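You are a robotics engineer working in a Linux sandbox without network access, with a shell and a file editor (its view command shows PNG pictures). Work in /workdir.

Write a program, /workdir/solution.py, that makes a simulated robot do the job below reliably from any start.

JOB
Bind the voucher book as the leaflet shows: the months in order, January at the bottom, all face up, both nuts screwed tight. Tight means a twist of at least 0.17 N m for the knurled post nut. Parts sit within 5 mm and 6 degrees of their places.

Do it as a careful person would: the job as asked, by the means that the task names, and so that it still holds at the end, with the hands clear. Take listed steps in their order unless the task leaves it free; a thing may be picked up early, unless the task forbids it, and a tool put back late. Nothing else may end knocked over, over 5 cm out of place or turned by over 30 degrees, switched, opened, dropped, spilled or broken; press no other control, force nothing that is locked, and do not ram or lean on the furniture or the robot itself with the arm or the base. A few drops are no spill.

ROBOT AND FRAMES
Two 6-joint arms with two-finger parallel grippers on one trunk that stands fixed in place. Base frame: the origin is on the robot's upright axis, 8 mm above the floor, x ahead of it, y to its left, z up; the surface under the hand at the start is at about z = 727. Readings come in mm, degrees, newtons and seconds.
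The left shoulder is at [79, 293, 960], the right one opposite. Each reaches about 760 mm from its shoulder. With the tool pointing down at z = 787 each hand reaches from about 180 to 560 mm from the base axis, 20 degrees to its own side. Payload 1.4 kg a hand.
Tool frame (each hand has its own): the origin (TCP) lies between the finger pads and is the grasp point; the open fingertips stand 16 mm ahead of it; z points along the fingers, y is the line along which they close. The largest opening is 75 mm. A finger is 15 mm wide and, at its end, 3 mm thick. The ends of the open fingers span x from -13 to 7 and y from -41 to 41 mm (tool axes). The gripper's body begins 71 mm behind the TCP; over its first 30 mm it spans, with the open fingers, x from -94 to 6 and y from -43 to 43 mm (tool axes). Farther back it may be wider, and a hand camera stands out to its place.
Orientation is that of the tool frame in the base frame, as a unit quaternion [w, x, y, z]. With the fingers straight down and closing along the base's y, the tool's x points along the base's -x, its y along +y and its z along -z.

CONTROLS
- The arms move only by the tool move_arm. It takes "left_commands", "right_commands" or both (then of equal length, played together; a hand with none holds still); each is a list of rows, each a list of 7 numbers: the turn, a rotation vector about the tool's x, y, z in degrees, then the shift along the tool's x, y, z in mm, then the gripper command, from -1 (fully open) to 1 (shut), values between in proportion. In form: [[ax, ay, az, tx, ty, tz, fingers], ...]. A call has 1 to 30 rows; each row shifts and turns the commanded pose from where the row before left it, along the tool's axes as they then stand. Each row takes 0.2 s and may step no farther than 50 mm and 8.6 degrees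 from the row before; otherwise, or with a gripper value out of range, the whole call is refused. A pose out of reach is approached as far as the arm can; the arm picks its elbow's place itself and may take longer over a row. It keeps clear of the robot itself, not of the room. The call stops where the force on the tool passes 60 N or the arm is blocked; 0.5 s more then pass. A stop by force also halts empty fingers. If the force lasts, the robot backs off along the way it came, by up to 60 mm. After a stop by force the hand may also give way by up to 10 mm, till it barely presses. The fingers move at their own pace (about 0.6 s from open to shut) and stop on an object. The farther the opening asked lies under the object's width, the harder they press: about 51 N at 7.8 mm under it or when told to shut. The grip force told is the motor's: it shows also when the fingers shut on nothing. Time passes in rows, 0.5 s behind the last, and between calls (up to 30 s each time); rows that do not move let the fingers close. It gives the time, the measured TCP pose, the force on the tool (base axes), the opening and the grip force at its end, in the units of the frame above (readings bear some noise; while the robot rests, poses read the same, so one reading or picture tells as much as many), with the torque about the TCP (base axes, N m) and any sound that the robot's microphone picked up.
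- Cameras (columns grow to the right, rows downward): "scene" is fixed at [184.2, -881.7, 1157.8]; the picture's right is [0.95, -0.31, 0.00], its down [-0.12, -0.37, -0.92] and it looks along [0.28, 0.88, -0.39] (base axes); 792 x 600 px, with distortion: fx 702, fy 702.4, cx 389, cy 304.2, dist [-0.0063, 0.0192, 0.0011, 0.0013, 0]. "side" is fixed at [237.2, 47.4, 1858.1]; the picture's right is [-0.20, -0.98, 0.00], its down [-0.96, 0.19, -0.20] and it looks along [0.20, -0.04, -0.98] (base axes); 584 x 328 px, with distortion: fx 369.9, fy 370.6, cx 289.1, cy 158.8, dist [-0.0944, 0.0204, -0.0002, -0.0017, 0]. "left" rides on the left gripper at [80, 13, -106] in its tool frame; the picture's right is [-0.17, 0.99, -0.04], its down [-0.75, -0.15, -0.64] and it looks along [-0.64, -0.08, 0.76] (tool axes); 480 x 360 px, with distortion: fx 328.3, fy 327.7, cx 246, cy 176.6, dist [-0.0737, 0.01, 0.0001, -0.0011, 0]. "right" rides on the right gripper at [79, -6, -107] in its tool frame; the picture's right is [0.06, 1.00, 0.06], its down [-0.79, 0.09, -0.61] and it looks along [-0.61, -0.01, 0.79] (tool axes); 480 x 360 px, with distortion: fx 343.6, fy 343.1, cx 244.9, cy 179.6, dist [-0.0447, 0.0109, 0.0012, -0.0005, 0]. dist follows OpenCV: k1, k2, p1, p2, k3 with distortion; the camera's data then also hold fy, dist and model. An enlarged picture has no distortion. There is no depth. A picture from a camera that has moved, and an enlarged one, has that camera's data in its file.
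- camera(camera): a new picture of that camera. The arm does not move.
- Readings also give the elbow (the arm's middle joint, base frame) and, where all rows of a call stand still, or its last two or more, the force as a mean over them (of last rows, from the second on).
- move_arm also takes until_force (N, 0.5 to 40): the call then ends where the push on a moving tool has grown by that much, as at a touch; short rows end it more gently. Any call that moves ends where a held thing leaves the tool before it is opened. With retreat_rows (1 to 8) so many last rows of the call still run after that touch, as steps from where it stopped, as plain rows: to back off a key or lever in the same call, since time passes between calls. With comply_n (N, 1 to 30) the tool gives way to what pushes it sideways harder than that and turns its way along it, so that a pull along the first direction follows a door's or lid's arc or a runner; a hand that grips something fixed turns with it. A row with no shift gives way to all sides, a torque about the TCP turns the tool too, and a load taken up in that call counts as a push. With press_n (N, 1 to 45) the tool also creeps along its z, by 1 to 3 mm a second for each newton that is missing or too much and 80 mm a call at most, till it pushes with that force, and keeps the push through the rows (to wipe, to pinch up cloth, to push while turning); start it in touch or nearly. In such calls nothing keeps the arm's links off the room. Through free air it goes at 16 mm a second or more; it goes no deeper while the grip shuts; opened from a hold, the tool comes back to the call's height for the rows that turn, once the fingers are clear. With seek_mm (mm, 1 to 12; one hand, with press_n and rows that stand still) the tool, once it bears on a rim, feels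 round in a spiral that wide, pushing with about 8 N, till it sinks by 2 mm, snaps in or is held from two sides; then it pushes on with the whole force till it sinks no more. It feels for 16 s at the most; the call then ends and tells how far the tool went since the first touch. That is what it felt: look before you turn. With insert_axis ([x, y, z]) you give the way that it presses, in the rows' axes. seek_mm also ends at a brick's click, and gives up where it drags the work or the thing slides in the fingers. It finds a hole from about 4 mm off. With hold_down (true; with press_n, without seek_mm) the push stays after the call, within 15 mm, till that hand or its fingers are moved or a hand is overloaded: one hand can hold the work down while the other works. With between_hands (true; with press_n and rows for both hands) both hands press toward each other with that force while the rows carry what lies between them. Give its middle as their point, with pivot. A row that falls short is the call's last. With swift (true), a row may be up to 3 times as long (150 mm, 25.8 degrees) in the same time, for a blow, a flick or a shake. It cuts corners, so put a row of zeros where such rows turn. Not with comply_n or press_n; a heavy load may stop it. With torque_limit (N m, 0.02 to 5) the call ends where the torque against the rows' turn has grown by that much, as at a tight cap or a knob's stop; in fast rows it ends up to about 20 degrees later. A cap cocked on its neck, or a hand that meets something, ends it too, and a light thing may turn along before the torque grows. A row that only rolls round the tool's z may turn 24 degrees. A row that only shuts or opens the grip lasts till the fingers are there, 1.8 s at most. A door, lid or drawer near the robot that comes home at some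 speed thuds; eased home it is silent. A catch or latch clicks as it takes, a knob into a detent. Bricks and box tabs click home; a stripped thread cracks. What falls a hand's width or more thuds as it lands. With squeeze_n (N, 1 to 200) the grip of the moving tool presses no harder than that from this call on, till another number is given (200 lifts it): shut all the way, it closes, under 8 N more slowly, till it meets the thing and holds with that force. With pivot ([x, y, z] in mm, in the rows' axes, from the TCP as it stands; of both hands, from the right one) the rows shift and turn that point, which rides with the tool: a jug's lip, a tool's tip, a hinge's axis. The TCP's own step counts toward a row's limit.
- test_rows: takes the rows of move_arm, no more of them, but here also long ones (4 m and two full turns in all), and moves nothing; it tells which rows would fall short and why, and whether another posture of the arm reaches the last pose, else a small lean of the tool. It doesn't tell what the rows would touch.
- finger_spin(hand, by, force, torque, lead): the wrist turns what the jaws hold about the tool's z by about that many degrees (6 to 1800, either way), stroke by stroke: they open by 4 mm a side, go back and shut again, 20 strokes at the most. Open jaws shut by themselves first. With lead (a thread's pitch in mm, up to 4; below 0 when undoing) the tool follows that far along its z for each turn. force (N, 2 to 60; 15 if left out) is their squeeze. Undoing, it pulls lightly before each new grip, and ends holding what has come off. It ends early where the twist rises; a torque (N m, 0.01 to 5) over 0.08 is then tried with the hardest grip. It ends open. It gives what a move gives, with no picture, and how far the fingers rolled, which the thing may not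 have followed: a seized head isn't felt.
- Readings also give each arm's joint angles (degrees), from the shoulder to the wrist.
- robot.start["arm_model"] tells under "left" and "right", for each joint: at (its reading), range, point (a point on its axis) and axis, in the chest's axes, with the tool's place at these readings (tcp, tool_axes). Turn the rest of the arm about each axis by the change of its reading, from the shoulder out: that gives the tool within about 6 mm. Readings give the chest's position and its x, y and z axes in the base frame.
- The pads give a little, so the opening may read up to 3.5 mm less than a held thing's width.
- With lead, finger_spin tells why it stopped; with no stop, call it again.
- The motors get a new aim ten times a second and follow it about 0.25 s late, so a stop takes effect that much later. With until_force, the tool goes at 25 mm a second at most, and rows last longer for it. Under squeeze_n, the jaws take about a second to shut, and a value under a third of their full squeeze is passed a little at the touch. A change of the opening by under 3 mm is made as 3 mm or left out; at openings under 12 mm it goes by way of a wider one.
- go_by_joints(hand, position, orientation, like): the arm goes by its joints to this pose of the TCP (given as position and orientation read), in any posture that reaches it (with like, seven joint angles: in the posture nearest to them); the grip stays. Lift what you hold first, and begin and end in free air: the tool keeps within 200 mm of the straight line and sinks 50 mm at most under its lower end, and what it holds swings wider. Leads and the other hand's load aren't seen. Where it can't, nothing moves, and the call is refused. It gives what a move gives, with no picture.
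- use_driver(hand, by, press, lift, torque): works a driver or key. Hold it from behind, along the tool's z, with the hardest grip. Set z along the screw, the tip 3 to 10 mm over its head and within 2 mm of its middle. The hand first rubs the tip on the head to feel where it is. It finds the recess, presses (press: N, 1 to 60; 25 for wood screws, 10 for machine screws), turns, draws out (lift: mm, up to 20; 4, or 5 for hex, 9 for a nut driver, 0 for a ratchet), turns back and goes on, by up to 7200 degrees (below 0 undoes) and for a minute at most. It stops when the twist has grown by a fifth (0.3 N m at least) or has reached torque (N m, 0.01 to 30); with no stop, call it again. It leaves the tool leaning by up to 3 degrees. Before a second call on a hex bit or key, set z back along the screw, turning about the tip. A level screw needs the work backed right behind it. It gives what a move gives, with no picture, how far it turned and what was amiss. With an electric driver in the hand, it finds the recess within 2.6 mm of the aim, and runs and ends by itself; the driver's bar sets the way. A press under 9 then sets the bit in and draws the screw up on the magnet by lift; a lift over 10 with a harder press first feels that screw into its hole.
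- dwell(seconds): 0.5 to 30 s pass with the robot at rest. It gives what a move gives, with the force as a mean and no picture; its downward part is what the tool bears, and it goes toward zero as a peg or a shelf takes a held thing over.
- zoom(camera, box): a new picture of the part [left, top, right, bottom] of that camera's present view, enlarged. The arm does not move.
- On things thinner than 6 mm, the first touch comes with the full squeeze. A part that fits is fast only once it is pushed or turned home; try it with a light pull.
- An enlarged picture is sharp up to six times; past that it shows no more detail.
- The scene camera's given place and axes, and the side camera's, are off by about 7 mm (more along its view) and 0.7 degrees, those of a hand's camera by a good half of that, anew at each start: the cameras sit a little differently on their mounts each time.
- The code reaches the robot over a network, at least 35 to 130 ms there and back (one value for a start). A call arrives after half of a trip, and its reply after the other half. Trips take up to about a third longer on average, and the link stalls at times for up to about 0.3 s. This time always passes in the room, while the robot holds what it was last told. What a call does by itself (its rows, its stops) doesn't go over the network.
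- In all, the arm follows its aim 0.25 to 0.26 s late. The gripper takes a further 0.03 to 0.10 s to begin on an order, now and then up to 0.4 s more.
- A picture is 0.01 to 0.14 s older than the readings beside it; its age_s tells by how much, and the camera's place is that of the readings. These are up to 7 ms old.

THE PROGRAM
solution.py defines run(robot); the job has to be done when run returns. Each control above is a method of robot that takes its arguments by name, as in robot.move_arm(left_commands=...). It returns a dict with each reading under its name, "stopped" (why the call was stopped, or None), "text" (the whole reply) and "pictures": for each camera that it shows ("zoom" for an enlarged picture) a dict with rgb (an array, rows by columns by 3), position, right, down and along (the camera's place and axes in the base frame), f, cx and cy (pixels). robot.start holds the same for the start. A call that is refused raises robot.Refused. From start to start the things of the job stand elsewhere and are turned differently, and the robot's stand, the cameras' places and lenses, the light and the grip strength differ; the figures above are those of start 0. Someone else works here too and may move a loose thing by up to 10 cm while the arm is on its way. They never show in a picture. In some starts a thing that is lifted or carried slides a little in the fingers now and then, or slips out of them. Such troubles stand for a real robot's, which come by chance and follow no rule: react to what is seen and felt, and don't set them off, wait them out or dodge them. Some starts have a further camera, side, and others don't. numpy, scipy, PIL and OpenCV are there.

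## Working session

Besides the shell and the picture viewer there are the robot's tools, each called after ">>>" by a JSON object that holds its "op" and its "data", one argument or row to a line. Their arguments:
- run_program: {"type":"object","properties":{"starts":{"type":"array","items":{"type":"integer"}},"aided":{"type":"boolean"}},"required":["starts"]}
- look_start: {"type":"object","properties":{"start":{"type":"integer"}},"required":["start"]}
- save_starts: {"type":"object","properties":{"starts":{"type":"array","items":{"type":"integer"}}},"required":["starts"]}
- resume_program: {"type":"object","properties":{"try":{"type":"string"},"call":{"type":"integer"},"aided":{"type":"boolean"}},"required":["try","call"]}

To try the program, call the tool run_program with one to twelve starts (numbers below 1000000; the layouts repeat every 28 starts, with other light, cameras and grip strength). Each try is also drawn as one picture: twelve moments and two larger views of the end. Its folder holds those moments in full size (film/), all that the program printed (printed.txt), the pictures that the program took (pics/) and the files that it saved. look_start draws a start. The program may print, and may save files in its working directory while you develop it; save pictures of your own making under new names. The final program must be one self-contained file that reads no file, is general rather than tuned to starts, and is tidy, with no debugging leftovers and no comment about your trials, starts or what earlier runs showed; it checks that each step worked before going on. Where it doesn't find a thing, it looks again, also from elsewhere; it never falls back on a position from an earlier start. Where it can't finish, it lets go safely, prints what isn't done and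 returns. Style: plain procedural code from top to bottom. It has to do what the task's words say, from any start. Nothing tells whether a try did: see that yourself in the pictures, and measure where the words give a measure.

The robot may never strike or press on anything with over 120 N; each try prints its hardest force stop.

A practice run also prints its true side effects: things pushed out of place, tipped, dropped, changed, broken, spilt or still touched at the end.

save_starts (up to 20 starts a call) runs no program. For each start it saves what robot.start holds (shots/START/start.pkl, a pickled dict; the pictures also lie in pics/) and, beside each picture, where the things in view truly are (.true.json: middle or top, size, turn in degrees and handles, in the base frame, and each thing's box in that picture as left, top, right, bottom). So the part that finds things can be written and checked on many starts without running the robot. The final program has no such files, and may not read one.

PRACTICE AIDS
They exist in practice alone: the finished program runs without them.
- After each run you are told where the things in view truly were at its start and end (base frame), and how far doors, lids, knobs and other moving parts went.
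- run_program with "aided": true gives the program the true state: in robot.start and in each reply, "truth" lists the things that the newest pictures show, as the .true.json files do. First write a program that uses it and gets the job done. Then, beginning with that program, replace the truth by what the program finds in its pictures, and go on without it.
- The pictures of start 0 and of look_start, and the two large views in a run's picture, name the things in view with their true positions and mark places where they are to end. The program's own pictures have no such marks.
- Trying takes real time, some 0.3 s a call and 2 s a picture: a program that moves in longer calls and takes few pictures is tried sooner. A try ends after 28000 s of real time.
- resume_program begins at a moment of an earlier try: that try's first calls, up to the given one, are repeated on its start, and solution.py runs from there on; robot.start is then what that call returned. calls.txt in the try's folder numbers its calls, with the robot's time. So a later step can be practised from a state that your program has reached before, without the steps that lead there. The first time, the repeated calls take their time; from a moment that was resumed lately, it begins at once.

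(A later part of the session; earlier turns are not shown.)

View /workdir/v/a.jpg

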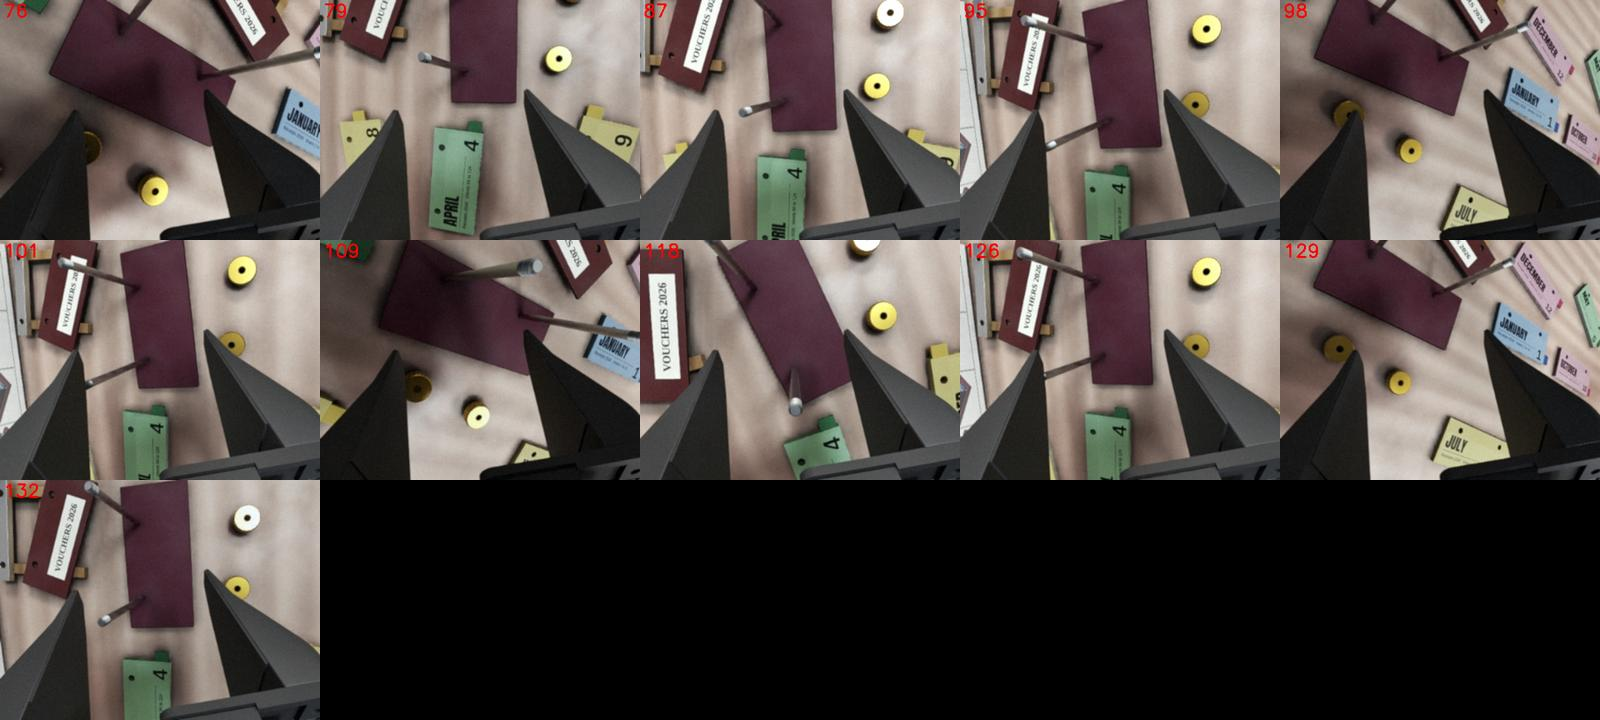

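```bash
cd /workdir && ./P '042_start0' 535,551-633 7 228; ./L '042_start0' | sed -n '/CK 549/,/CK 581/p'; for s in 0 3; do ./S 042_start$s | grep -E "^(GRIP|MISHAP|HEIGHTS)" | awk '{printf "%s; ", $0} END {print ""}'; done
```

```text
CK 549 ('August',) 1137
 #550 t=1006.8 l n=8 p=[624.0, 226.5, 809.9] F=[-7.0, -0.8, 1.2]  gap=74.9 grip=0.1 
SEEN August 1.0 [ 0.24 0.31 -5.87 -3.62 5.1 -2.29]
STEP August bind left
 #552 t=1008.3 l n=2 p=[628.0, 234.0, 782.3] F=[-5.5, -0.5, 1.1]  gap=71.0 grip=0.1 
 #553 t=1009.2 l n=1 p=[628.6, 232.3, 765.2] F=[0.2, 0.5, 2.0]  gap=71.0 grip=0.0 
 #554 t=1010.6 l n=4 p=[631.8, 230.8, 753.6] F=[2.0, 2.7, 5.8]  gap=70.6 grip=0.0 
 #555 t=1011.5 l n=1 p=[632.3, 231.0, 754.0] F=[-6.0, -0.2, 4.2]  gap=70.6 grip=0.0 
 #556 t=1012.3 l n=1 p=[632.0, 230.9, 754.1] F=[5.5, 2.1, 4.4]  gap=70.6 grip=0.0 
 #557 t=1013.2 l n=1 p=[632.1, 231.2, 754.4] F=[1.8, 1.1, 2.7]  gap=70.6 grip=0.1 
 #558 t=1015.5 l n=3 {'squeeze_n': 5} p=[630.3, 230.4, 753.9] F=[0.84, 1.21, 2.74]  gap=56.4 grip=5.3 
GRIP August left 56.5 5.3 [ 1.13 -1.86 3.59] 0.42
 #559 t=1016.8 l n=3 p=[627.5, 232.2, 778.3] F=[0.0, 0.5, -1.0]  gap=56.4 grip=4.9 
 #560 t=1022.7 l n=25 p=[268.3, 87.9, 901.6] F=[1.9, 0.3, -0.6]  gap=56.4 grip=5.3 
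HELD 0.88 [ 0.3 3.38 2.49 2.6 0.8 -3.41]
 #562 t=1024.6 l n=4 p=[275.0, 46.0, 888.0] F=[-3.3, 2.0, 0.4]  gap=56.4 grip=5.5 
HELD 0.95 [-0.1 0.43 0.1 0.17 0.02 -0.03]
TIPS [-1.6 -0.8 -1.76 0.16] [0.48 0.83] 79.3
 #566 t=1026.4 l n=3 p=[310.8, 58.2, 880.8] F=[-0.3, -0.2, 0.3]  gap=56.4 grip=5.4 
 #567 t=1027.3 l n=1 p=[311.0, 57.7, 879.5] F=[2.9, -1.6, -1.8]  gap=56.4 grip=5.5 
 #568 t=1028.1 l n=1 p=[311.4, 56.7, 879.2] F=[0.1, 1.0, 0.1]  gap=56.4 grip=5.3 
OVER [-0.37 -0.43 4.09 -0.36 -0.43 3.97]
 #569 t=1032.4 l n=18 p=[311.9, 56.4, 872.5] F=[-1.3, 0.5, 0.3]  gap=56.4 grip=5.6 
HELD 0.99 [ 0.33 -0.16 -0.1 -0.15 -0.03 -0.01]
DOWN [ 0.15 -0.56 -2.61 0.22 -0.6 -2.5 ]
 #571 t=1036.9 l n=18 p=[311.4, 56.3, 861.9] F=[-2.1, 0.3, 0.2]  gap=56.4 grip=5.0 
HELD 0.91 [ 2.59 4.83 -0.57 0.09 -0.06 -1.32]
DEEP [ 0.17 -0.74 -10.23 -0.1 -0.26 -16.79]
 #573 t=1039.0 l n=8 p=[312.6, 58.1, 825.3] F=[-3.2, 0.6, -0.1]  gap=54.1 grip=4.2 stopped in row 7 (left hand): the held thing left the tool; the commanded pose is now the measured one 
MISHAP stopped in row 7 (left hand): the held thing left the tool; the commanded pose is now the measured one
 #574 t=1040.4 l n=4 p=[311.9, 58.8, 900.1] F=[0.3, 0.7, -1.5]  gap=53.5 grip=0.1 stopped in row 4 (left hand): the held thing left the tool; the commanded pose is now the measured one 
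MISHAP stopped in row 4 (left hand): the held thing left the tool; the commanded pose is now the measured one
 #575 t=1041.9 l n=3 p=[312.0, 59.1, 899.8] F=[0.1, 0.09, -0.36]  gap=71.3 grip=0.0 
 #576 t=1042.7 l n=1 p=[312.7, 58.4, 902.2] F=[-0.9, 0.5, -0.5]  gap=71.3 grip=0.1 
 #577 t=1043.6 r n=1 p=[268.8, -415.3, 954.3] F=[-0.06, 0.17, 0.04]  gap=71.0 grip=0.0 
CK 577 ('August',) 1211
 #578 t=1044.6 l n=2 p=[309.5, 53.2, 903.3] F=[2.5, -0.3, -0.2]  gap=74.9 grip=0.0 
SEEN August 0.69 [-0.35 0.62 -0.78 2.52 1.9 73.8 ]
 #580 t=1047.2 l n=2 p=[315.7, 47.2, 877.8] F=[-2.6, 0.0, 1.8]  gap=74.9 grip=0.1 
SEEN August 0.67 [-0.04 -0.25 0.27 -2.55 0.17 -3.57]
SEEN first nut 0.85 [ 0. 0. -0. -0.83 0.33 -3.68]
HEIGHTS [2.61 2.1 ]
CK 581 ('September',) 1216
GRIP back left 5.0 50.9 [-1.27 1.02 -0.83] -0.5; GRIP January right 54.6 6.8 [0.04 1.1 1.65] 0.0; GRIP AGAIN 54.2 6.5; GRIP January left 56.2 5.9 [1.77 -1.29 0.1 ] 0.42; HEIGHTS [-1.22 -1.35]; MISHAP stopped in row 3 (left hand): the held thing left the tool; the commanded pose is now the measured one; MISHAP stopped in row 3 (left hand): the held thing left the tool; the commanded pose is now the measured one; MISHAP stopped in row 3 (left hand): the held thing left the tool; the commanded pose is now the measured one; MISHAP stopped in row 3 (left hand): the held thing left the tool; the commanded pose is now the measured one; MISHAP stopped in row 3 (left hand): the held thing left the tool; the commanded pose is now the measured one; MISHAP stopped in row 3 (left hand): the held thing left the tool; the commanded pose is now the measured one; MISHAP stopped in row 3 (left hand): the held thing left the tool; the commanded pose is now the measured one; GRIP February left 55.9 4.2 [1.74 1.07 -0.45] -0.74; GRIP February left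 56.2 5.2 [0.66 -0.97 -0.69] -0.68; GRIP February left 55.9 5.9 [1.57 0.09 -0.33] -0.26; GRIP February left 55.9 5.0 [-0.14 -1.29 0.13] 0.42; HEIGHTS [-1.64 -1.52]; GRIP March right 55.9 5.8 [-1.56 0.22 -1.29] 0.0; GRIP March left 56.2 5.9 [1.24 -1.35 1.15] 0.42; HEIGHTS [-1.33 -1.14]; GRIP April left 55.9 8.8 [-0.56 -0.26 0.37] 0.42; HEIGHTS [-1.1 -1.34]; GRIP May right 55.9 4.2 [0.03 -0.66 -1.7 ] -0.47; GRIP May left 55.9 5.0 [0.02 0.7 -0.22] 0.42; HEIGHTS [-1.17 -1. ]; GRIP June left 55.9 5.5 [-1.17 -0.84 0.78] 0.42; HEIGHTS [-1.56 -1.56]; GRIP July right 55.9 5.1 [-0.73 0.15 0.21] 0.0; GRIP July left 56.2 4.9 [-0.14 -1.36 0.37] 0.42; HEIGHTS [-3.17 -3.05]; GRIP August left 56.5 5.3 [1.13 -1.86 3.59] 0.42; MISHAP stopped in row 7 (left hand): the held thing left the tool; the commanded pose is now the measured one; MISHAP stopped in row 4 (left hand): the held thing left the tool; the commanded pose is now the measured one; HEIGHTS [2.61 2.1 ]; GRIP September left 56.2 5.4 [0.65 -0.56 0.28] 0.42; HEIGHTS [8. 3.62]; HEIGHTS [7.82 6.19]; HEIGHTS [4.46 4.61]; MISHAP September wasn't where it had been; HEIGHTS [0.67 0.31]; MISHAP stopped in row 3 (right hand): the held thing left the tool; the commanded pose is now the measured one; GRIP October right 55.5 7.2 [-0.45 0.44 -0.73] 0.0; GRIP October left 55.9 5.5 [-0.65 -0.93 -0.62] 0.42; HEIGHTS [7.62 0.29]; HEIGHTS [-5.43 4.55]; GRIP November left 57.2 5.3 [-2.24 2.23 2.49] -0.68; GRIP November left 53.6 2.7 [0.85 0.54 -3.11] 0.0; GRIP AGAIN 54.9 2.4; GRIP November left 53.9 4.5 [0.52 -0.47 0.65] 0.42; GRIP AGAIN 55.9 6.1; HEIGHTS [1.39 0.6 ]; GRIP December right 55.9 6.3 [1.1 1.45 1.69] 0.42; GRIP December left 55.9 5.1 [0.88 -1.23 0.16] 0.42; HEIGHTS [0.32 -1.56]; GRIP cover left 57.2 12.8 [0.23 -1.32 -4.57] -0.66; GRIP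 cover left 57.5 12.3 [1. 1.74 -0.07] 0.42; HEIGHTS [-5.24 -5.71]; GRIP bar right 15.2 30.4 [1.85 1.06 -1.68] -0.66; GRIP bar left 14.9 30.4 [-0.38 -1.09 -1.27] -0.26; GRIP bar left 15.2 29.6 [0.08 0.36 -0.84] 0.42; HEIGHTS None; MISHAP bar wasn't where it had been; HEIGHTS None; GRIP bar left 6.3 0.1 [-0.71 -1.22 -4.58] 0.42; MISHAP the fingers missed bar; HEIGHTS [1.08 -5.44]; GRIP first nut left 24.1 24.6 [0.14 -1.45 -0.99] 0.0; GRIP second nut left 23.4 24.8 [0.24 -1.93 -2.21] 0.0; 
GRIP back left 5.0 51.4 [6.13 -3.17 3.04] -0.5; GRIP January left 54.5 8.3 [-1.09 -1.05 0.55] -0.47; GRIP AGAIN 55.5 4.6; GRIP January left 55.5 7.8 [1.9 0.25 1.12] 0.42; HEIGHTS [0.42 0.65]; GRIP February left 55.5 6.7 [-0.72 1.32 1.64] 0.0; GRIP February left 55.5 5.3 [-0.19 -1.45 1.64] 0.42; HEIGHTS [-0.13 -0.11]; MISHAP stopped in row 3 (right hand): the held thing left the tool; the commanded pose is now the measured one; MISHAP stopped in row 3 (right hand): the held thing left the tool; the commanded pose is now the measured one; MISHAP stopped in row 3 (right hand): the held thing left the tool; the commanded pose is now the measured one; MISHAP stopped in row 3 (right hand): the held thing left the tool; the commanded pose is now the measured one; MISHAP stopped in row 3 (right hand): the held thing left the tool; the commanded pose is now the measured one; MISHAP stopped in row 3 (right hand): the held thing left the tool; the commanded pose is now the measured one; MISHAP stopped in row 3 (right hand): the held thing left the tool; the commanded pose is now the measured one; GRIP March right 55.5 5.9 [0.22 1.91 0.7 ] 0.0; GRIP March left 55.5 5.8 [-0.63 -2.88 1.87] 0.42; HEIGHTS [-0.19 0.06]; GRIP April left 55.5 5.7 [0.05 -0.85 1.72] 0.42; HEIGHTS [0.74 0.94]; GRIP May right 55.3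 11.0 [2.08 -1.71 1.17] -0.74; GRIP May right 55.5 5.6 [0.81 -0.54 1.68] -0.66; GRIP May left 55.5 5.6 [0.08 -1.04 2.15] 0.42; HEIGHTS [0.16 0.13]; GRIP June left 55.5 5.6 [1.16 0.75 1.77] 0.42; HEIGHTS [-0.43 0.02]; GRIP July left 55.5 7.6 [-1.52 -0.14 0.43] 0.0; GRIP July left 55.5 5.8 [0.07 -1.29 1.43] 0.42; HEIGHTS [-1.06 -0.56]; GRIP August left 55.5 5.7 [-1.46 -0.98 1.95] 0.42; HEIGHTS [-2.46 -2.04]; GRIP September left 55.4 6.6 [0.45 1.17 4.1 ] 0.0; GRIP September left 55.5 5.9 [0.15 -0.14 2.4 ] 0.42; HEIGHTS [-1.55 -1.45]; MISHAP stopped in row 3 (right hand): the held thing left the tool; the commanded pose is now the measured one; MISHAP stopped in row 3 (right hand): the held thing left the tool; the commanded pose is now the measured one; MISHAP stopped in row 3 (right hand): the held thing left the tool; the commanded pose is now the measured one; MISHAP stopped in row 3 (right hand): the held thing left the tool; the commanded pose is now the measured one; MISHAP stopped in row 3 (right hand): the held thing left the tool; the commanded pose is now the measured one; GRIP October right 55.5 3.5 [1.4 -0.25 -0.12] 0.0; GRIP October left 55.5 6.1 [2.12 -0.36 1.22] 0.42; HEIGHTS [-0.93 -0.55]; GRIP November left 53.2 4.4 [0.29 -0.42 1.87] 0.42; GRIP AGAIN 53.4 5.1; HEIGHTS [10.23 11.33]; HEIGHTS [9.18 10.76]; HEIGHTS [-2.3 -2.04]; GRIP December left 55.5 5.5 [-3.17 -1.28 0.98] -0.66; GRIP December left 55.7 3.6 [0.81 -2.24 2.08] 0.42; HEIGHTS [-1.38 -0.99]; GRIP cover left 57.2 9.4 [0.97 0.1 -6.63] 0.0; GRIP cover left 57.0 10.0 [-0.1 2.11 2.78] 0.42; HEIGHTS [4.49 5.86]; HEIGHTS [5.5 6.91]; HEIGHTS [7.35 8.14]; HEIGHTS [25.39 14.11]; MISHAP cover wasn't where it had been; HEIGHTS [6.11 7.14]; HEIGHTS [7.47 8.85]; HEIGHTS [12.49 14.17]; MISHAP cover wasn't where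 it had been; HEIGHTS [4.45 4.24]; GRIP bar left 16.0 30.5 [0.68 -0.02 -1.95] 0.0; GRIP bar left 15.0 30.4 [1.36 1.63 2.45] 0.42; HEIGHTS [0.15 0.24]; GRIP first nut left 23.6 20.8 [-1.5 0.19 -0.87] 0.0; GRIP second nut left 16.2 0.2 [1.66 -0.33 -0.81] 0.0; MISHAP the fingers missed second nut; GRIP second nut left 23.8 24.2 [1.38 0.08 -0.33] 0.0; 
```

View /workdir/v/a.jpg

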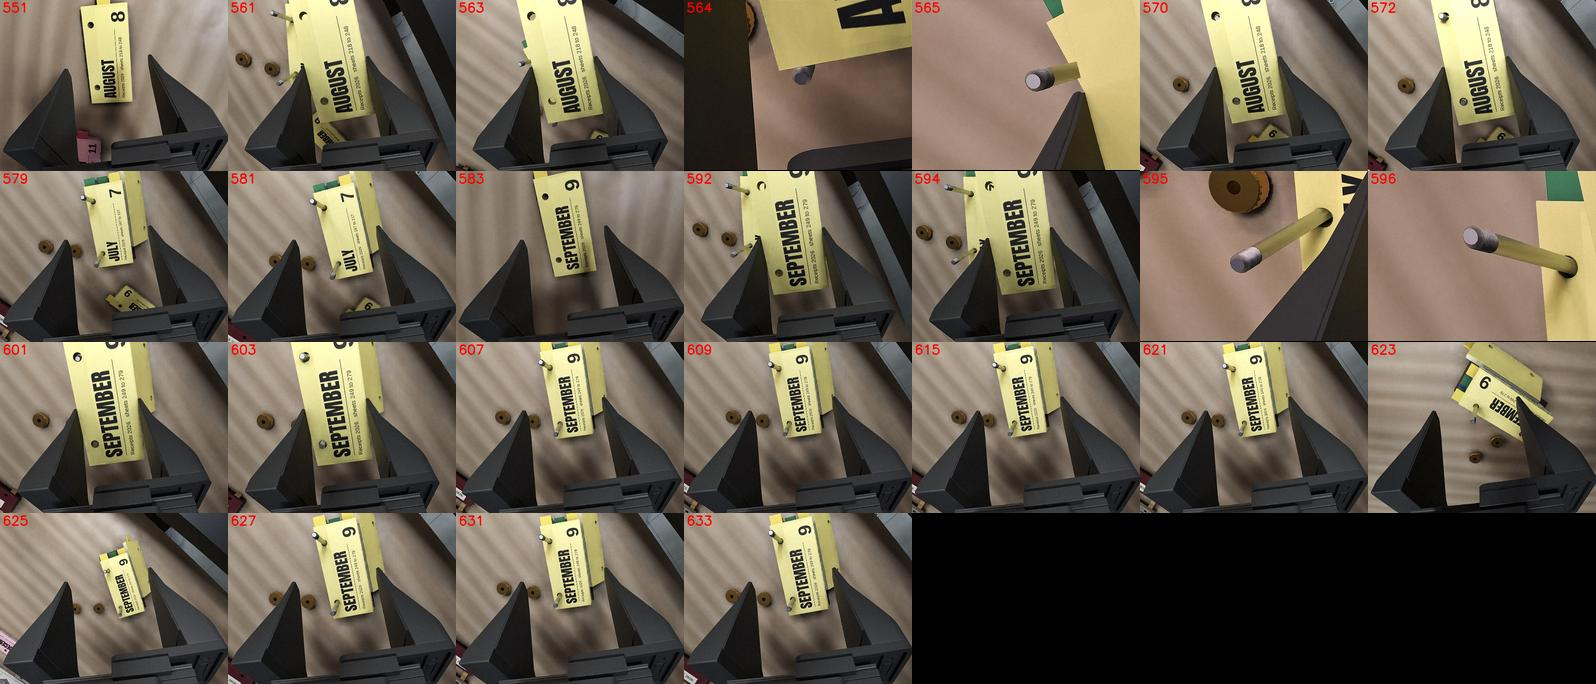

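```bash
cd /workdir && W=150 ./L '042_start3' | sed -n "/CK.*March/,/CK.*April/p" | head -100
```

```text
CK 190 ('March',) 551
 #191 t=318.2 l n=25 p=[297.0, 401.2, 957.9] F=[1.8, 0.6, 0.8]  gap=70.3 grip=0.1 
 #192 t=322.6 r n=18 p=[423.2, -233.6, 804.3] F=[-2.8, 0.4, 0.5]  gap=75.0 grip=0.0 
SEEN March 0.99 [-0.79 -0.29 -0.07 -1.81 -1.22 -0.29]
STEP March carry right
 #194 t=329.1 r n=23 p=[421.5, -202.6, 774.0] F=[2.6, 0.3, -0.5]  gap=69.9 grip=0.1 
 #195 t=329.9 r n=1 p=[424.1, -202.9, 760.1] F=[-0.7, 0.2, 1.1]  gap=69.9 grip=0.1 
 #196 t=331.3 r n=4 p=[422.8, -203.5, 742.8] F=[-1.4, 0.8, 7.4]  gap=69.9 grip=0.0 
 #197 t=332.1 r n=1 p=[422.7, -203.8, 743.1] F=[2.3, 1.4, 6.1]  gap=69.9 grip=0.1 
 #198 t=332.9 r n=1 p=[422.9, -203.6, 743.4] F=[2.9, 1.8, 5.1]  gap=69.9 grip=0.2 
 #199 t=333.6 r n=1 p=[422.9, -203.6, 743.5] F=[-1.2, -1.8, 0.6]  gap=69.9 grip=0.0 
 #200 t=335.7 r n=3 {'squeeze_n': 5} p=[423.4, -204.5, 743.6] F=[-0.47, 0.05, -0.22]  gap=54.0 grip=9.1 stopped in row 3 (right hand): the held thing 
MISHAP stopped in row 3 (right hand): the held thing left the tool; the commanded pose is now the measured one
 #201 t=336.5 l n=1 p=[297.1, 401.0, 957.8] F=[0.6, -0.17, 0.22]  gap=70.3 grip=0.1 
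 #202 t=337.9 r n=3 {'squeeze_n': 200} p=[423.2, -204.2, 743.6] F=[0.05, -0.04, 0.03]  gap=68.9 grip=0.1 
 #203 t=339.1 r n=3 p=[424.0, -205.1, 794.9] F=[0.1, 0.5, -0.5]  gap=68.9 grip=0.0 
CK 203 ('March',) 568
 #204 t=342.6 r n=10 p=[407.4, -181.7, 795.4] F=[-1.4, -1.6, 0.5]  gap=74.9 grip=0.1 
SEEN March 0.99 [ 0.24 0.64 0.16 0.38 -0.23 -0.77]
STEP March carry right
 #206 t=346.3 r n=10 p=[424.6, -203.7, 775.2] F=[-2.0, -1.5, 0.6]  gap=69.9 grip=0.0 
 #207 t=347.1 r n=1 p=[422.5, -204.9, 758.3] F=[-0.1, -0.4, 1.8]  gap=69.9 grip=0.0 
 #208 t=348.5 r n=4 p=[422.2, -204.3, 742.3] F=[-1.1, 0.3, 9.5]  gap=69.9 grip=0.0 
 #209 t=349.3 r n=1 p=[422.3, -204.2, 742.8] F=[0.6, 0.7, 6.2]  gap=69.8 grip=0.0 
 #210 t=350.1 r n=1 p=[422.4, -204.5, 743.1] F=[3.2, 1.1, 4.4]  gap=69.8 grip=0.1 
 #211 t=350.9 r n=1 p=[422.5, -204.3, 743.2] F=[-1.2, -0.2, -0.1]  gap=69.9 grip=0.0 
 #212 t=353.0 r n=3 {'squeeze_n': 5} p=[422.4, -203.7, 743.4] F=[0.12, -0.06, 0.05]  gap=53.8 grip=9.4 stopped in row 3 (right hand): the held thing l
MISHAP stopped in row 3 (right hand): the held thing left the tool; the commanded pose is now the measured one
 #213 t=353.8 l n=1 p=[297.2, 400.9, 957.7] F=[0.12, 0.3, 0.3]  gap=70.3 grip=0.0 
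 #214 t=355.2 r n=3 {'squeeze_n': 200} p=[422.4, -203.7, 743.5] F=[0.02, -0.29, 0.04]  gap=68.8 grip=0.0 
 #215 t=356.4 r n=3 p=[420.9, -204.3, 795.8] F=[0.2, -0.5, -1.9]  gap=68.8 grip=0.0 
CK 215 ('March',) 582
 #216 t=359.8 r n=10 p=[406.5, -181.5, 794.2] F=[1.1, 0.9, -0.7]  gap=74.8 grip=0.1 
SEEN March 0.99 [ 0.05 0.07 -0.04 0.43 -0.67 0.14]
STEP March carry right
 #218 t=363.6 r n=10 p=[423.3, -204.8, 776.9] F=[1.5, 0.3, -0.4]  gap=69.8 grip=0.1 
 #219 t=364.4 r n=1 p=[422.4, -206.1, 757.2] F=[-3.9, -1.7, 1.2]  gap=69.8 grip=0.1 
 #220 t=365.6 r n=3 p=[422.4, -205.3, 742.8] F=[-0.8, 0.4, 7.4]  gap=69.8 grip=0.0 
 #221 t=366.4 r n=1 p=[422.4, -204.9, 743.2] F=[-1.6, -0.4, 3.3]  gap=69.8 grip=0.1 
 #222 t=367.2 r n=1 p=[422.4, -204.7, 743.5] F=[-0.4, -0.9, 0.8]  gap=69.8 grip=0.1 
 #223 t=369.2 r n=3 {'squeeze_n': 5} p=[421.5, -203.6, 743.3] F=[-0.45, -0.11, 0.48]  gap=54.3 grip=5.6 stopped in row 3 (right hand): the held thing 
MISHAP stopped in row 3 (right hand): the held thing left the tool; the commanded pose is now the measured one
 #224 t=370.0 l n=1 p=[297.2, 400.9, 957.7] F=[-0.15, 0.09, -0.18]  gap=70.3 grip=0.1 
 #225 t=371.4 r n=3 {'squeeze_n': 200} p=[424.3, -203.7, 744.1] F=[0.96, 0.09, 0.4]  gap=69.3 grip=0.0 
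 #226 t=372.6 r n=3 p=[421.1, -205.9, 796.1] F=[1.4, 0.5, -0.5]  gap=69.3 grip=0.1 
CK 226 ('March',) 593
 #227 t=376.1 r n=10 p=[406.6, -181.7, 793.8] F=[1.6, 0.5, -1.5]  gap=75.0 grip=0.0 
SEEN March 0.99 [-0.01 -0.04 -0.04 -0.45 -0.42 0.11]
STEP March carry right
 #229 t=379.8 r n=10 p=[423.7, -203.9, 777.5] F=[-0.7, -1.3, 0.7]  gap=69.9 grip=0.1 
 #230 t=380.6 r n=1 p=[420.4, -204.0, 758.8] F=[-2.8, -1.3, 0.7]  gap=69.9 grip=0.0 
 #231 t=382.0 r n=4 p=[421.4, -204.6, 742.1] F=[-1.6, -0.3, 11.5]  gap=69.9 grip=0.0 
 #232 t=382.8 r n=1 p=[421.6, -204.9, 743.1] F=[1.2, 1.2, 7.0]  gap=69.9 grip=0.0 
 #233 t=383.6 r n=1 p=[421.6, -204.6, 743.6] F=[2.5, 1.2, 2.6]  gap=69.9 grip=0.0 
 #234 t=385.6 r n=3 {'squeeze_n': 5} p=[421.6, -204.4, 743.5] F=[0.39, 0.46, 1.79]  gap=54.3 grip=6.2 stopped in row 3 (right hand): the held thing le
MISHAP stopped in row 3 (right hand): the held thing left the tool; the commanded pose is now the measured one
 #235 t=386.4 l n=1 p=[297.2, 400.9, 957.7] F=[0.24, -0.08, 0.2]  gap=70.3 grip=0.1 
 #236 t=387.8 r n=3 {'squeeze_n': 200} p=[426.2, -204.3, 743.9] F=[1.73, 0.46, 0.96]  gap=69.2 grip=0.1 
 #237 t=389.0 r n=3 p=[422.0, -205.4, 796.2] F=[2.2, 1.7, -2.0]  gap=69.3 grip=0.0 
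CK 237 ('March',) 604
 #238 t=392.4 r n=10 p=[407.1, -181.8, 794.6] F=[3.0, 1.8, -1.6]  gap=75.0 grip=0.1 
SEEN March 0.99 [-0.07 0.06 0. -0.6 -0.44 -0.07]
STEP March carry right
 #240 t=396.4 r n=10 p=[422.6, -203.8, 775.7] F=[0.0, 0.1, -1.0]  gap=69.9 grip=0.0 
 #241 t=397.1 r n=1 p=[421.8, -204.4, 759.0] F=[0.0, 1.2, 1.5]  gap=69.9 grip=0.0 
 #242 t=398.5 r n=4 p=[420.7, -202.8, 742.5] F=[-0.4, -0.3, 8.1]  gap=69.9 grip=0.0 
 #243 t=399.3 r n=1 p=[420.9, -202.9, 742.9] F=[1.5, 0.9, 6.2]  gap=69.9 grip=0.0 
 #244 t=400.1 r n=1 p=[421.4, -203.0, 743.3] F=[0.4, -0.1, 3.3]  gap=69.9 grip=0.0 
 #245 t=400.9 r n=1 p=[421.4, -203.0, 743.4] F=[-0.1, 0.3, 1.4]  gap=69.9 grip=0.0 
 #246 t=402.8 r n=3 {'squeeze_n': 5} p=[421.0, -202.3, 743.3] F=[-0.26, 0.08, 0.59]  gap=54.3 grip=5.8 stopped in row 3 (right hand): the held thing l
MISHAP stopped in row 3 (right hand): the held thing left the tool; the commanded pose is now the measured one
 #247 t=403.6 l n=1 p=[297.2, 400.9, 957.7] F=[0.03, -0.14, 0.35]  gap=70.3 grip=0.0 
 #248 t=405.0 r n=3 {'squeeze_n': 200} p=[420.8, -201.9, 743.3] F=[0.17, 0.02, 0.38]  gap=69.2 grip=0.0 
 #249 t=406.2 r n=3 p=[420.7, -202.5, 794.3] F=[0.2, 0.5, -1.6]  gap=69.2 grip=0.0 
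CK 249 ('March',) 616
 #250 t=409.7 r n=10 p=[405.3, -182.0, 794.2] F=[0.6, -0.3, 0.2]  gap=75.0 grip=0.1 
SEEN March 0.99 [ 0.08 -0.11 -0.04 -0.95 -0.98 -0.01]
STEP March carry right
 #252 t=413.5 r n=10 p=[420.8, -203.5, 777.3] F=[-1.8, -0.4, 1.1]  gap=69.9 grip=0.1 
 #253 t=414.3 r n=1 p=[421.8, -202.4, 759.4] F=[-1.2, 0.0, 1.5]  gap=69.9 grip=0.0 
 #254 t=415.7 r n=4 p=[420.7, -201.8, 742.4] F=[-1.2, 0.8, 9.5]  gap=69.9 grip=0.1 
 #255 t=416.5 r n=1 p=[420.9, -202.2, 743.1] F=[1.6, 0.8, 4.8]  gap=69.9 grip=0.0 
 #256 t=417.3 r n=1 p=[421.0, -202.4, 743.1] F=[-0.1, 0.4, 4.8]  gap=69.9 grip=0.1 
 #257 t=418.1 r n=1 p=[421.0, -202.0, 743.3] F=[1.9, 0.9, 4.6]  gap=69.9 grip=0.2 
 #258 t=418.9 r n=1 p=[421.0, -201.7, 743.5] F=[1.1, 0.9, 1.9]  gap=69.9 grip=0.1 
 #259 t=420.8 r n=3 {'squeeze_n': 5} p=[421.0, -200.9, 743.7] F=[-0.32, -0.1, 0.45]  gap=54.3 grip=5.9 stopped in row 3 (right hand): the held thing l
MISHAP stopped in row 3 (right hand): the held thing left the tool; the commanded pose is now the measured one
 #260 t=421.6 l n=1 p=[297.2, 400.8, 957.7] F=[0.35, -0.17, 0.12]  gap=70.3 grip=0.0 
 #261 t=423.0 r n=3 {'squeeze_n': 200} p=[421.0, -200.9, 743.7] F=[0.17, -0.2, 0.09]  gap=69.3 grip=0.0 
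 #262 t=424.2 r n=3 p=[421.5, -201.5, 794.2] F=[-0.2, 0.2, -1.1]  gap=69.3 grip=0.0 
CK 262 ('March',) 629
 #263 t=427.6 r n=10 p=[404.9, -179.8, 793.9] F=[0.8, -0.8, -0.9]  gap=75.0 grip=0.2 
SEEN March 0.99 [ 0.07 -0.08 -0.14 -0.16 0.08 -0.28]
STEP March carry right
 #265 t=431.3 r n=10 p=[422.0, -204.2, 776.7] F=[-1.8, -1.3, -0.6]  gap=69.9 grip=0.1 
 #266 t=432.1 r n=1 p=[421.3, -202.7, 758.4] F=[0.6, 0.5, 0.9]  gap=69.9 grip=0.0 
 #267 t=433.5 r n=4 p=[419.8, -202.8, 742.5] F=[-0.8, 0.9, 9.3]  gap=69.9 grip=0.0 
 #268 t=434.3 r n=1 p=[420.0, -202.6, 742.9] F=[-2.7, -1.2, 5.0]  gap=69.9 grip=0.1 
 #269 t=435.1 r n=1 p=[420.1, -202.7, 743.4] F=[2.0, 0.7, 3.4]  gap=69.9 grip=0.2 
 #270 t=435.9 r n=1 p=[420.3, -202.5, 743.4] F=[-2.8, -0.3, 0.6]  gap=69.9 grip=0.0 
```

```bash
cd /workdir && for s in 0 1 3; do W=140 ./L 042_start$s | grep -B1 "squeeze_n': 5}" | grep -v "^--" | paste - - | sed 's/t=[0-9.]* //g; s/{.squeeze_n.: 5}//; s/p=\[[^]]*\]//; s/  */ /g' | cut -c1-175; done
```

```text
 #96 r n=1 F=[-2.0, -0.8, 0.3] gap=71.0 grip=0.0 	 #97 r n=3 p=[549.0, -145.3, 742.8] F=[0.35, 0.0, 0.25] gap=54.5 grip=6.8 
 #114 l n=1 F=[0.2, -4.3, 2.7] gap=71.0 grip=0.1 	 #115 l n=3 p=[453.2, -97.2, 749.5] F=[-0.25, -0.83, 1.76] gap=56.1 grip=5.9 
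 #183 l n=1 F=[4.3, 0.0, 3.2] gap=71.0 grip=0.0 	 #184 l n=3 p=[735.7, 382.8, 758.8] F=[-0.19, 0.05, 1.47] gap=53.5 grip=11.9 stopped in row 3 (left hand): the hel
 #195 l n=1 F=[-2.8, -1.7, 1.1] gap=71.0 grip=0.1 	 #196 l n=3 p=[733.6, 382.2, 759.1] F=[0.61, 0.07, 0.73] gap=53.5 grip=12.4 stopped in row 3 (left hand): the held
 #207 l n=1 F=[-3.8, 0.2, 2.1] gap=71.0 grip=0.1 	 #208 l n=3 p=[734.5, 376.3, 761.4] F=[-1.33, -0.03, 1.5] gap=53.5 grip=11.5 stopped in row 3 (left hand): the hel
 #219 l n=1 F=[-6.0, -0.6, 2.2] gap=71.0 grip=0.0 	 #220 l n=3 p=[738.9, 371.3, 761.4] F=[1.15, 0.45, 2.37] gap=55.4 grip=7.4 stopped in row 3 (left hand): the held 
 #229 l n=1 F=[-6.1, -1.3, 2.1] gap=71.0 grip=0.1 	 #230 l n=3 p=[740.3, 366.3, 758.9] F=[-3.21, -0.66, 1.71] gap=55.4 grip=8.3 stopped in row 3 (left hand): the hel
 #241 l n=1 F=[3.8, 0.8, 2.9] gap=71.6 grip=0.1 	 #242 l n=3 p=[742.9, 363.6, 759.7] F=[-0.79, -0.09, 1.71] gap=53.5 grip=12.7 stopped in row 3 (left hand): the he
 #250 l n=3 F=[-7.6, -1.1, 2.7] gap=71.0 grip=0.1 	 #251 l n=3 p=[746.9, 362.8, 760.8] F=[-2.78, -0.15, 1.93] gap=53.5 grip=11.9 stopped in row 3 (left hand): the he
 #273 l n=1 F=[-5.1, -0.4, 1.1] gap=71.0 grip=0.1 	 #274 l n=3 p=[743.2, 364.7, 760.1] F=[-0.65, -0.27, 0.19] gap=55.8 grip=4.2 
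 #284 l n=1 F=[-4.4, -0.3, 2.2] gap=71.9 grip=0.0 	 #285 l n=3 p=[730.6, 345.1, 759.3] F=[0.61, 0.0, 1.29] gap=56.1 grip=5.2 
 #297 l n=1 F=[1.4, -0.7, 2.9] gap=71.9 grip=0.1 	 #298 l n=3 p=[542.5, 99.3, 747.7] F=[-0.85, 0.67, 1.17] gap=55.8 grip=5.9 
 #310 l n=1 F=[1.8, 0.6, 1.6] gap=71.0 grip=0.1 	 #311 l n=3 p=[535.2, 83.9, 749.4] F=[-0.68, 0.59, 1.04] gap=55.8 grip=5.0 
 #336 r n=1 F=[-0.8, 0.3, 2.1] gap=71.3 grip=0.1 	 #337 r n=3 p=[368.0, -344.6, 740.8] F=[0.3, -0.18, 1.01] gap=55.8 grip=5.8 
 #354 l n=1 F=[-3.0, 3.6, 0.2] gap=71.0 grip=0.1 	 #355 l n=3 p=[449.6, -98.5, 750.3] F=[-2.38, 3.7, 1.04] gap=56.1 grip=5.9 
 #382 l n=1 F=[-1.7, 1.6, 2.7] gap=71.9 grip=0.0 	 #383 l n=3 p=[523.1, 268.1, 746.1] F=[-0.51, 0.7, 2.9] gap=55.8 grip=8.8 
 #432 r n=4 F=[0.5, -0.1, 2.7] gap=71.0 grip=0.1 	 #433 r n=3 p=[605.2, -308.8, 743.6] F=[0.57, -0.1, 1.35] gap=55.8 grip=4.2 
 #447 l n=1 F=[-1.6, 2.7, 0.7] gap=71.0 grip=0.0 	 #448 l n=3 p=[452.1, -96.7, 749.2] F=[-0.43, -1.13, 2.31] gap=55.8 grip=5.0 
 #474 l n=1 F=[3.9, 2.9, 3.0] gap=71.0 grip=0.0 	 #475 l n=3 p=[455.3, 443.1, 744.6] F=[0.79, 1.4, 2.44] gap=55.8 grip=5.5 
 #502 r n=1 F=[0.4, 1.0, 1.0] gap=71.9 grip=0.0 	 #503 r n=3 p=[337.2, -123.9, 742.3] F=[-0.11, 0.61, 0.8] gap=55.8 grip=5.1 
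 #517 l n=1 F=[1.5, 0.5, 1.5] gap=71.0 grip=0.0 	 #518 l n=3 p=[355.8, -133.1, 753.5] F=[-0.3, 1.09, 1.35] gap=56.1 grip=4.9 
 #557 l n=1 F=[1.8, 1.1, 2.7] gap=70.6 grip=0.1 	 #558 l n=3 p=[630.3, 230.4, 753.9] F=[0.84, 1.21, 2.74] gap=56.4 grip=5.3 
 #588 l n=1 F=[-2.3, -0.4, 2.6] gap=71.9 grip=0.3 	 #589 l n=3 p=[392.3, 242.0, 746.5] F=[-0.76, 0.89, 1.77] gap=56.1 grip=5.4 
 #642 r n=1 F=[-3.9, 0.7, 2.9] gap=71.9 grip=0.4 	 #643 r n=3 p=[515.8, -380.5, 742.6] F=[0.76, 0.58, 3.31] gap=55.8 grip=5.6 stopped in row 3 (right hand): the he
 #651 r n=4 F=[0.1, 0.8, 1.0] gap=71.0 grip=0.2 	 #652 r n=3 p=[515.9, -379.0, 742.1] F=[-1.01, 0.74, 3.68] gap=55.4 grip=7.2 
 #665 l n=1 F=[-3.9, 2.8, 2.4] gap=71.0 grip=0.0 	 #666 l n=3 p=[384.9, -164.1, 753.2] F=[-0.31, 1.91, 3.42] gap=55.8 grip=5.5 
 #717 l n=1 F=[-6.0, 0.6, 2.2] gap=71.0 grip=0.1 	 #718 l n=3 p=[621.2, 364.7, 750.0] F=[-1.99, -0.83, 2.88] gap=57.1 grip=5.3 
 #728 l n=4 F=[-4.1, -1.1, 1.1] gap=71.0 grip=0.1 	 #729 l n=3 p=[555.4, 357.8, 744.8] F=[-1.76, -0.23, 1.4] gap=53.5 grip=2.7 
 #743 l n=1 F=[4.2, 4.0, 2.6] gap=71.0 grip=0.2 	 #744 l n=3 p=[550.4, 364.7, 748.0] F=[0.73, 1.45, 1.65] gap=53.8 grip=4.5 
 #798 r n=1 F=[-1.6, -0.3, 0.9] gap=70.6 grip=0.1 	 #799 r n=3 p=[601.7, -162.3, 744.6] F=[-0.96, -0.7, 1.91] gap=55.8 grip=6.3 
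 #814 l n=1 F=[-1.4, 0.8, 2.4] gap=70.6 grip=0.1 	 #815 l n=3 p=[333.9, -183.0, 752.2] F=[-0.93, 2.21, 1.02] gap=55.8 grip=5.1 
 #201 r n=1 F=[-4.3, -1.2, 0.8] gap=67.9 grip=0.0 	 #202 r n=3 p=[529.6, -150.8, 751.4] F=[-0.67, -0.39, 2.46] gap=52.8 grip=4.3 
 #214 l n=3 F=[2.9, -0.3, 2.6] gap=67.7 grip=0.1 	 #215 l n=3 p=[470.8, -27.9, 757.5] F=[-1.5, 1.07, 2.75] gap=52.8 grip=21.8 
 #242 l n=1 F=[-4.5, 2.2, 2.6] gap=67.9 grip=0.0 	 #243 l n=3 p=[473.8, -29.3, 757.3] F=[-2.34, 2.25, 3.29] gap=52.8 grip=6.0 
 #268 l n=1 F=[-4.3, 2.7, 2.8] gap=68.9 grip=0.1 	 #269 l n=3 p=[473.7, -25.7, 757.2] F=[2.62, 0.35, 4.07] gap=52.8 grip=3.8 
 #320 l n=1 F=[-5.4, 2.0, 1.8] gap=67.9 grip=0.0 	 #321 l n=3 p=[474.0, -26.4, 757.1] F=[-0.97, 1.72, 3.5] gap=52.8 grip=5.4 
 #350 l n=1 F=[3.6, 0.9, 2.9] gap=67.9 grip=0.1 	 #351 l n=3 p=[474.7, -27.4, 758.5] F=[0.01, 1.15, 2.28] gap=52.8 grip=5.6 stopped in row 3 (left hand): the held 
 #362 l n=1 F=[5.5, -0.5, 2.4] gap=67.7 grip=0.0 	 #363 l n=3 p=[473.3, -28.2, 757.9] F=[4.49, 0.07, 2.18] gap=52.8 grip=5.8 
 #403 l n=1 F=[-3.6, 2.2, 2.7] gap=67.9 grip=0.1 	 #404 l n=3 p=[473.3, -26.6, 757.5] F=[-3.93, 2.18, 2.68] gap=52.8 grip=5.6 
 #442 l n=1 F=[-1.9, 1.8, 2.9] gap=68.9 grip=0.1 	 #443 l n=3 p=[474.7, -27.2, 758.1] F=[0.57, 0.81, 2.55] gap=52.8 grip=5.2 
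 #495 l n=1 F=[-3.7, 2.6, 3.0] gap=67.9 grip=0.1 	 #496 l n=3 p=[472.2, -27.7, 757.4] F=[0.94, 0.81, 2.86] gap=52.8 grip=5.4 
 #525 l n=1 F=[5.0, 0.0, 2.8] gap=67.9 grip=0.0 	 #526 l n=3 p=[472.6, -26.9, 757.9] F=[-0.12, 1.09, 1.45] gap=52.8 grip=5.8 
 #584 l n=1 F=[3.6, 0.0, 3.0] gap=67.9 grip=0.0 	 #585 l n=3 p=[472.0, -26.4, 758.2] F=[-1.35, 1.43, 2.76] gap=52.8 grip=6.6 stopped in row 3 (left hand): the held
 #595 l n=1 F=[-4.7, 2.3, 2.0] gap=67.9 grip=0.2 	 #596 l n=3 p=[472.4, -26.1, 757.8] F=[1.67, 0.33, 2.69] gap=52.8 grip=4.1 
 #625 l n=1 F=[6.2, -1.4, 2.9] gap=67.7 grip=0.1 	 #626 l n=3 p=[474.9, -26.3, 757.5] F=[-2.13, 1.69, 2.0] gap=52.8 grip=11.2 
 #677 l n=1 F=[-1.5, 1.3, 3.2] gap=67.9 grip=0.4 	 #678 l n=3 p=[474.1, -26.1, 757.5] F=[1.02, 1.46, 3.71] gap=52.8 grip=5.8 
 #705 l n=1 F=[-2.3, 1.2, 2.3] gap=67.9 grip=0.4 	 #706 l n=3 p=[474.0, -27.0, 757.2] F=[-2.85, 2.13, 2.64] gap=52.8 grip=4.2 
 #735 l n=1 F=[-4.2, 1.9, -0.2] gap=67.9 grip=0.2 	 #736 l n=3 p=[475.1, -25.7, 757.3] F=[-2.39, 1.53, 1.79] gap=52.8 grip=5.5 
 #765 l n=1 F=[-0.1, -0.1, 1.6] gap=67.9 grip=0.1 	 #766 l n=3 p=[473.9, -26.7, 757.2] F=[-2.19, 1.66, 2.48] gap=52.8 grip=3.8 
 #101 l n=1 F=[-5.1, 3.5, 1.6] gap=69.7 grip=0.1 	 #102 l n=3 p=[552.2, -1.1, 751.7] F=[-4.18, 2.58, 3.04] gap=53.4 grip=8.3 
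 #118 l n=1 F=[-4.2, 0.8, 1.0] gap=68.9 grip=0.1 	 #119 l n=3 p=[522.1, 27.2, 753.9] F=[-1.88, 0.6, 1.35] gap=54.3 grip=7.8 
 #148 l n=1 F=[-3.1, -2.0, 0.6] gap=68.9 grip=0.1 	 #149 l n=3 p=[524.5, 550.9, 750.8] F=[-0.07, -0.25, 0.01] gap=54.3 grip=6.7 
 #161 l n=1 F=[-3.2, 0.1, 2.5] gap=68.9 grip=0.2 	 #162 l n=3 p=[482.8, 210.6, 751.2] F=[-1.54, 0.69, 2.64] gap=54.3 grip=5.3 
 #199 r n=1 F=[-1.2, -1.8, 0.6] gap=69.9 grip=0.0 	 #200 r n=3 p=[423.4, -204.5, 743.6] F=[-0.47, 0.05, -0.22] gap=54.0 grip=9.1 stopped in row 3 (right hand): the h
 #211 r n=1 F=[-1.2, -0.2, -0.1] gap=69.9 grip=0.0 	 #212 r n=3 p=[422.4, -203.7, 743.4] F=[0.12, -0.06, 0.05] gap=53.8 grip=9.4 stopped in row 3 (right hand): the he
 #222 r n=1 F=[-0.4, -0.9, 0.8] gap=69.8 grip=0.1 	 #223 r n=3 p=[421.5, -203.6, 743.3] F=[-0.45, -0.11, 0.48] gap=54.3 grip=5.6 stopped in row 3 (right hand): the h
 #233 r n=1 F=[2.5, 1.2, 2.6] gap=69.9 grip=0.0 	 #234 r n=3 p=[421.6, -204.4, 743.5] F=[0.39, 0.46, 1.79] gap=54.3 grip=6.2 stopped in row 3 (right hand): the hel
 #245 r n=1 F=[-0.1, 0.3, 1.4] gap=69.9 grip=0.0 	 #246 r n=3 p=[421.0, -202.3, 743.3] F=[-0.26, 0.08, 0.59] gap=54.3 grip=5.8 stopped in row 3 (right hand): the he
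 #258 r n=1 F=[1.1, 0.9, 1.9] gap=69.9 grip=0.1 	 #259 r n=3 p=[421.0, -200.9, 743.7] F=[-0.32, -0.1, 0.45] gap=54.3 grip=5.9 stopped in row 3 (right hand): the he
 #270 r n=1 F=[-2.8, -0.3, 0.6] gap=69.9 grip=0.0 	 #271 r n=3 p=[421.4, -202.3, 743.7] F=[-0.73, -0.23, 1.43] gap=54.0 grip=9.1 stopped in row 3 (right hand): the h
 #282 r n=1 F=[-1.0, -0.5, 1.2] gap=69.9 grip=0.0 	 #283 r n=3 p=[421.9, -200.8, 743.6] F=[-0.5, -0.38, 0.33] gap=54.3 grip=5.9 
 #298 l n=1 F=[4.5, -2.2, 3.1] gap=68.9 grip=0.0 	 #299 l n=3 p=[316.6, -192.2, 758.7] F=[1.84, -0.57, 2.32] gap=54.3 grip=5.8 
 #334 l n=1 F=[-0.7, 1.4, 2.5] gap=68.9 grip=0.0 	 #335 l n=3 p=[393.7, 360.4, 750.3] F=[-0.3, 0.66, 2.38] gap=54.3 grip=5.7 
 #381 r n=1 F=[-5.3, 0.8, 3.2] gap=69.9 grip=0.0 	 #382 r n=3 p=[698.1, -178.9, 741.7] F=[-0.04, 0.75, 1.74] gap=54.1 grip=11.0 
 #395 r n=1 F=[1.2, -0.3, 1.5] gap=68.6 grip=0.0 	 #396 r n=3 p=[645.1, -232.3, 738.4] F=[-0.79, -0.03, 0.35] gap=54.3 grip=5.6 
 #412 l n=1 F=[-1.9, 3.0, 2.0] gap=69.0 grip=0.0 	 #413 l n=3 p=[407.3, -140.6, 748.8] F=[-0.46, -0.59, 1.71] gap=54.3 grip=5.6 
 #439 l n=1 F=[-1.9, -1.0, 2.9] gap=68.9 grip=0.1 	 #440 l n=3 p=[282.4, 537.8, 751.4] F=[-0.39, 1.94, 4.29] gap=54.3 grip=5.6 
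 #466 l n=1 F=[-3.3, 3.4, 2.7] gap=69.0 grip=0.1 	 #467 l n=3 p=[399.5, -0.7, 745.7] F=[0.12, -0.48, 3.94] gap=54.3 grip=7.6 
 #481 l n=1 F=[2.7, 1.5, 2.9] gap=68.9 grip=0.2 	 #482 l n=3 p=[470.0, 25.8, 754.1] F=[0.18, 0.83, 1.58] gap=54.3 grip=5.8 
 #509 l n=1 F=[4.8, 3.1, 2.3] gap=68.9 grip=0.1 	 #510 l n=3 p=[531.5, 380.1, 751.1] F=[-0.65, 0.01, 1.94] gap=54.3 grip=5.7 
 #545 l n=1 F=[0.2, -0.2, -2.1] gap=69.0 grip=0.0 	 #546 l n=3 p=[254.6, 229.0, 745.9] F=[0.01, -0.41, -0.25] gap=54.2 grip=6.6 
 #558 l n=1 F=[0.7, 3.2, 0.1] gap=68.9 grip=0.1 	 #559 l n=3 p=[343.9, 278.7, 750.9] F=[0.27, 1.31, 0.65] gap=54.3 grip=5.9 
 #583 r n=4 F=[-3.2, -1.2, 3.2] gap=69.0 grip=0.0 	 #584 r n=3 p=[570.7, -220.0, 743.2] F=[-0.91, -0.5, 3.97] gap=54.2 grip=7.5 stopped in row 3 (right hand): the he
 #593 r n=1 F=[-5.8, -1.2, 3.1] gap=69.9 grip=0.0 	 #594 r n=3 p=[571.0, -224.5, 741.8] F=[0.75, 0.07, 3.78] gap=54.3 grip=4.9 stopped in row 3 (right hand): the hel
 #604 r n=1 F=[-4.7, -0.1, 1.8] gap=69.9 grip=0.1 	 #605 r n=3 p=[569.7, -222.8, 742.3] F=[-0.24, -0.44, 3.25] gap=54.3 grip=5.3 stopped in row 3 (right hand): the h
 #614 r n=1 F=[-3.3, -0.9, 1.9] gap=69.9 grip=0.1 	 #615 r n=3 p=[569.8, -221.9, 742.3] F=[0.07, -0.61, 3.12] gap=54.3 grip=6.0 stopped in row 3 (right hand): the he
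 #625 r n=1 F=[-4.3, -0.3, 1.1] gap=69.9 grip=0.0 	 #626 r n=3 p=[569.1, -223.9, 742.5] F=[-1.22, -0.25, 1.36] gap=53.6 grip=8.2 stopped in row 3 (right hand): the h
 #637 r n=1 F=[-4.2, -1.2, 1.7] gap=69.5 grip=0.1 	 #638 r n=3 p=[570.2, -224.2, 742.3] F=[-0.67, -0.4, 1.24] gap=54.3 grip=3.5 
 #651 l n=1 F=[-3.3, 5.0, 2.8] gap=68.9 grip=0.0 	 #652 l n=3 p=[408.0, -139.5, 748.3] F=[-1.71, -0.38, 3.49] gap=54.3 grip=6.1 
 #681 l n=1 F=[0.6, 0.9, 2.2] gap=68.9 grip=0.1 	 #682 l n=3 p=[381.1, 567.7, 751.4] F=[-0.79, -0.33, 1.4] gap=52.1 grip=4.4 
 #742 l n=1 F=[-6.6, 2.3, 2.5] gap=69.9 grip=0.4 	 #743 l n=3 p=[610.8, 55.4, 752.8] F=[2.49, 1.09, 4.7] gap=54.3 grip=5.5 
 #756 l n=1 F=[4.0, 0.6, 2.8] gap=68.9 grip=0.1 	 #757 l n=3 p=[521.4, 21.9, 754.0] F=[-0.61, 0.59, 1.74] gap=54.5 grip=3.6 
```

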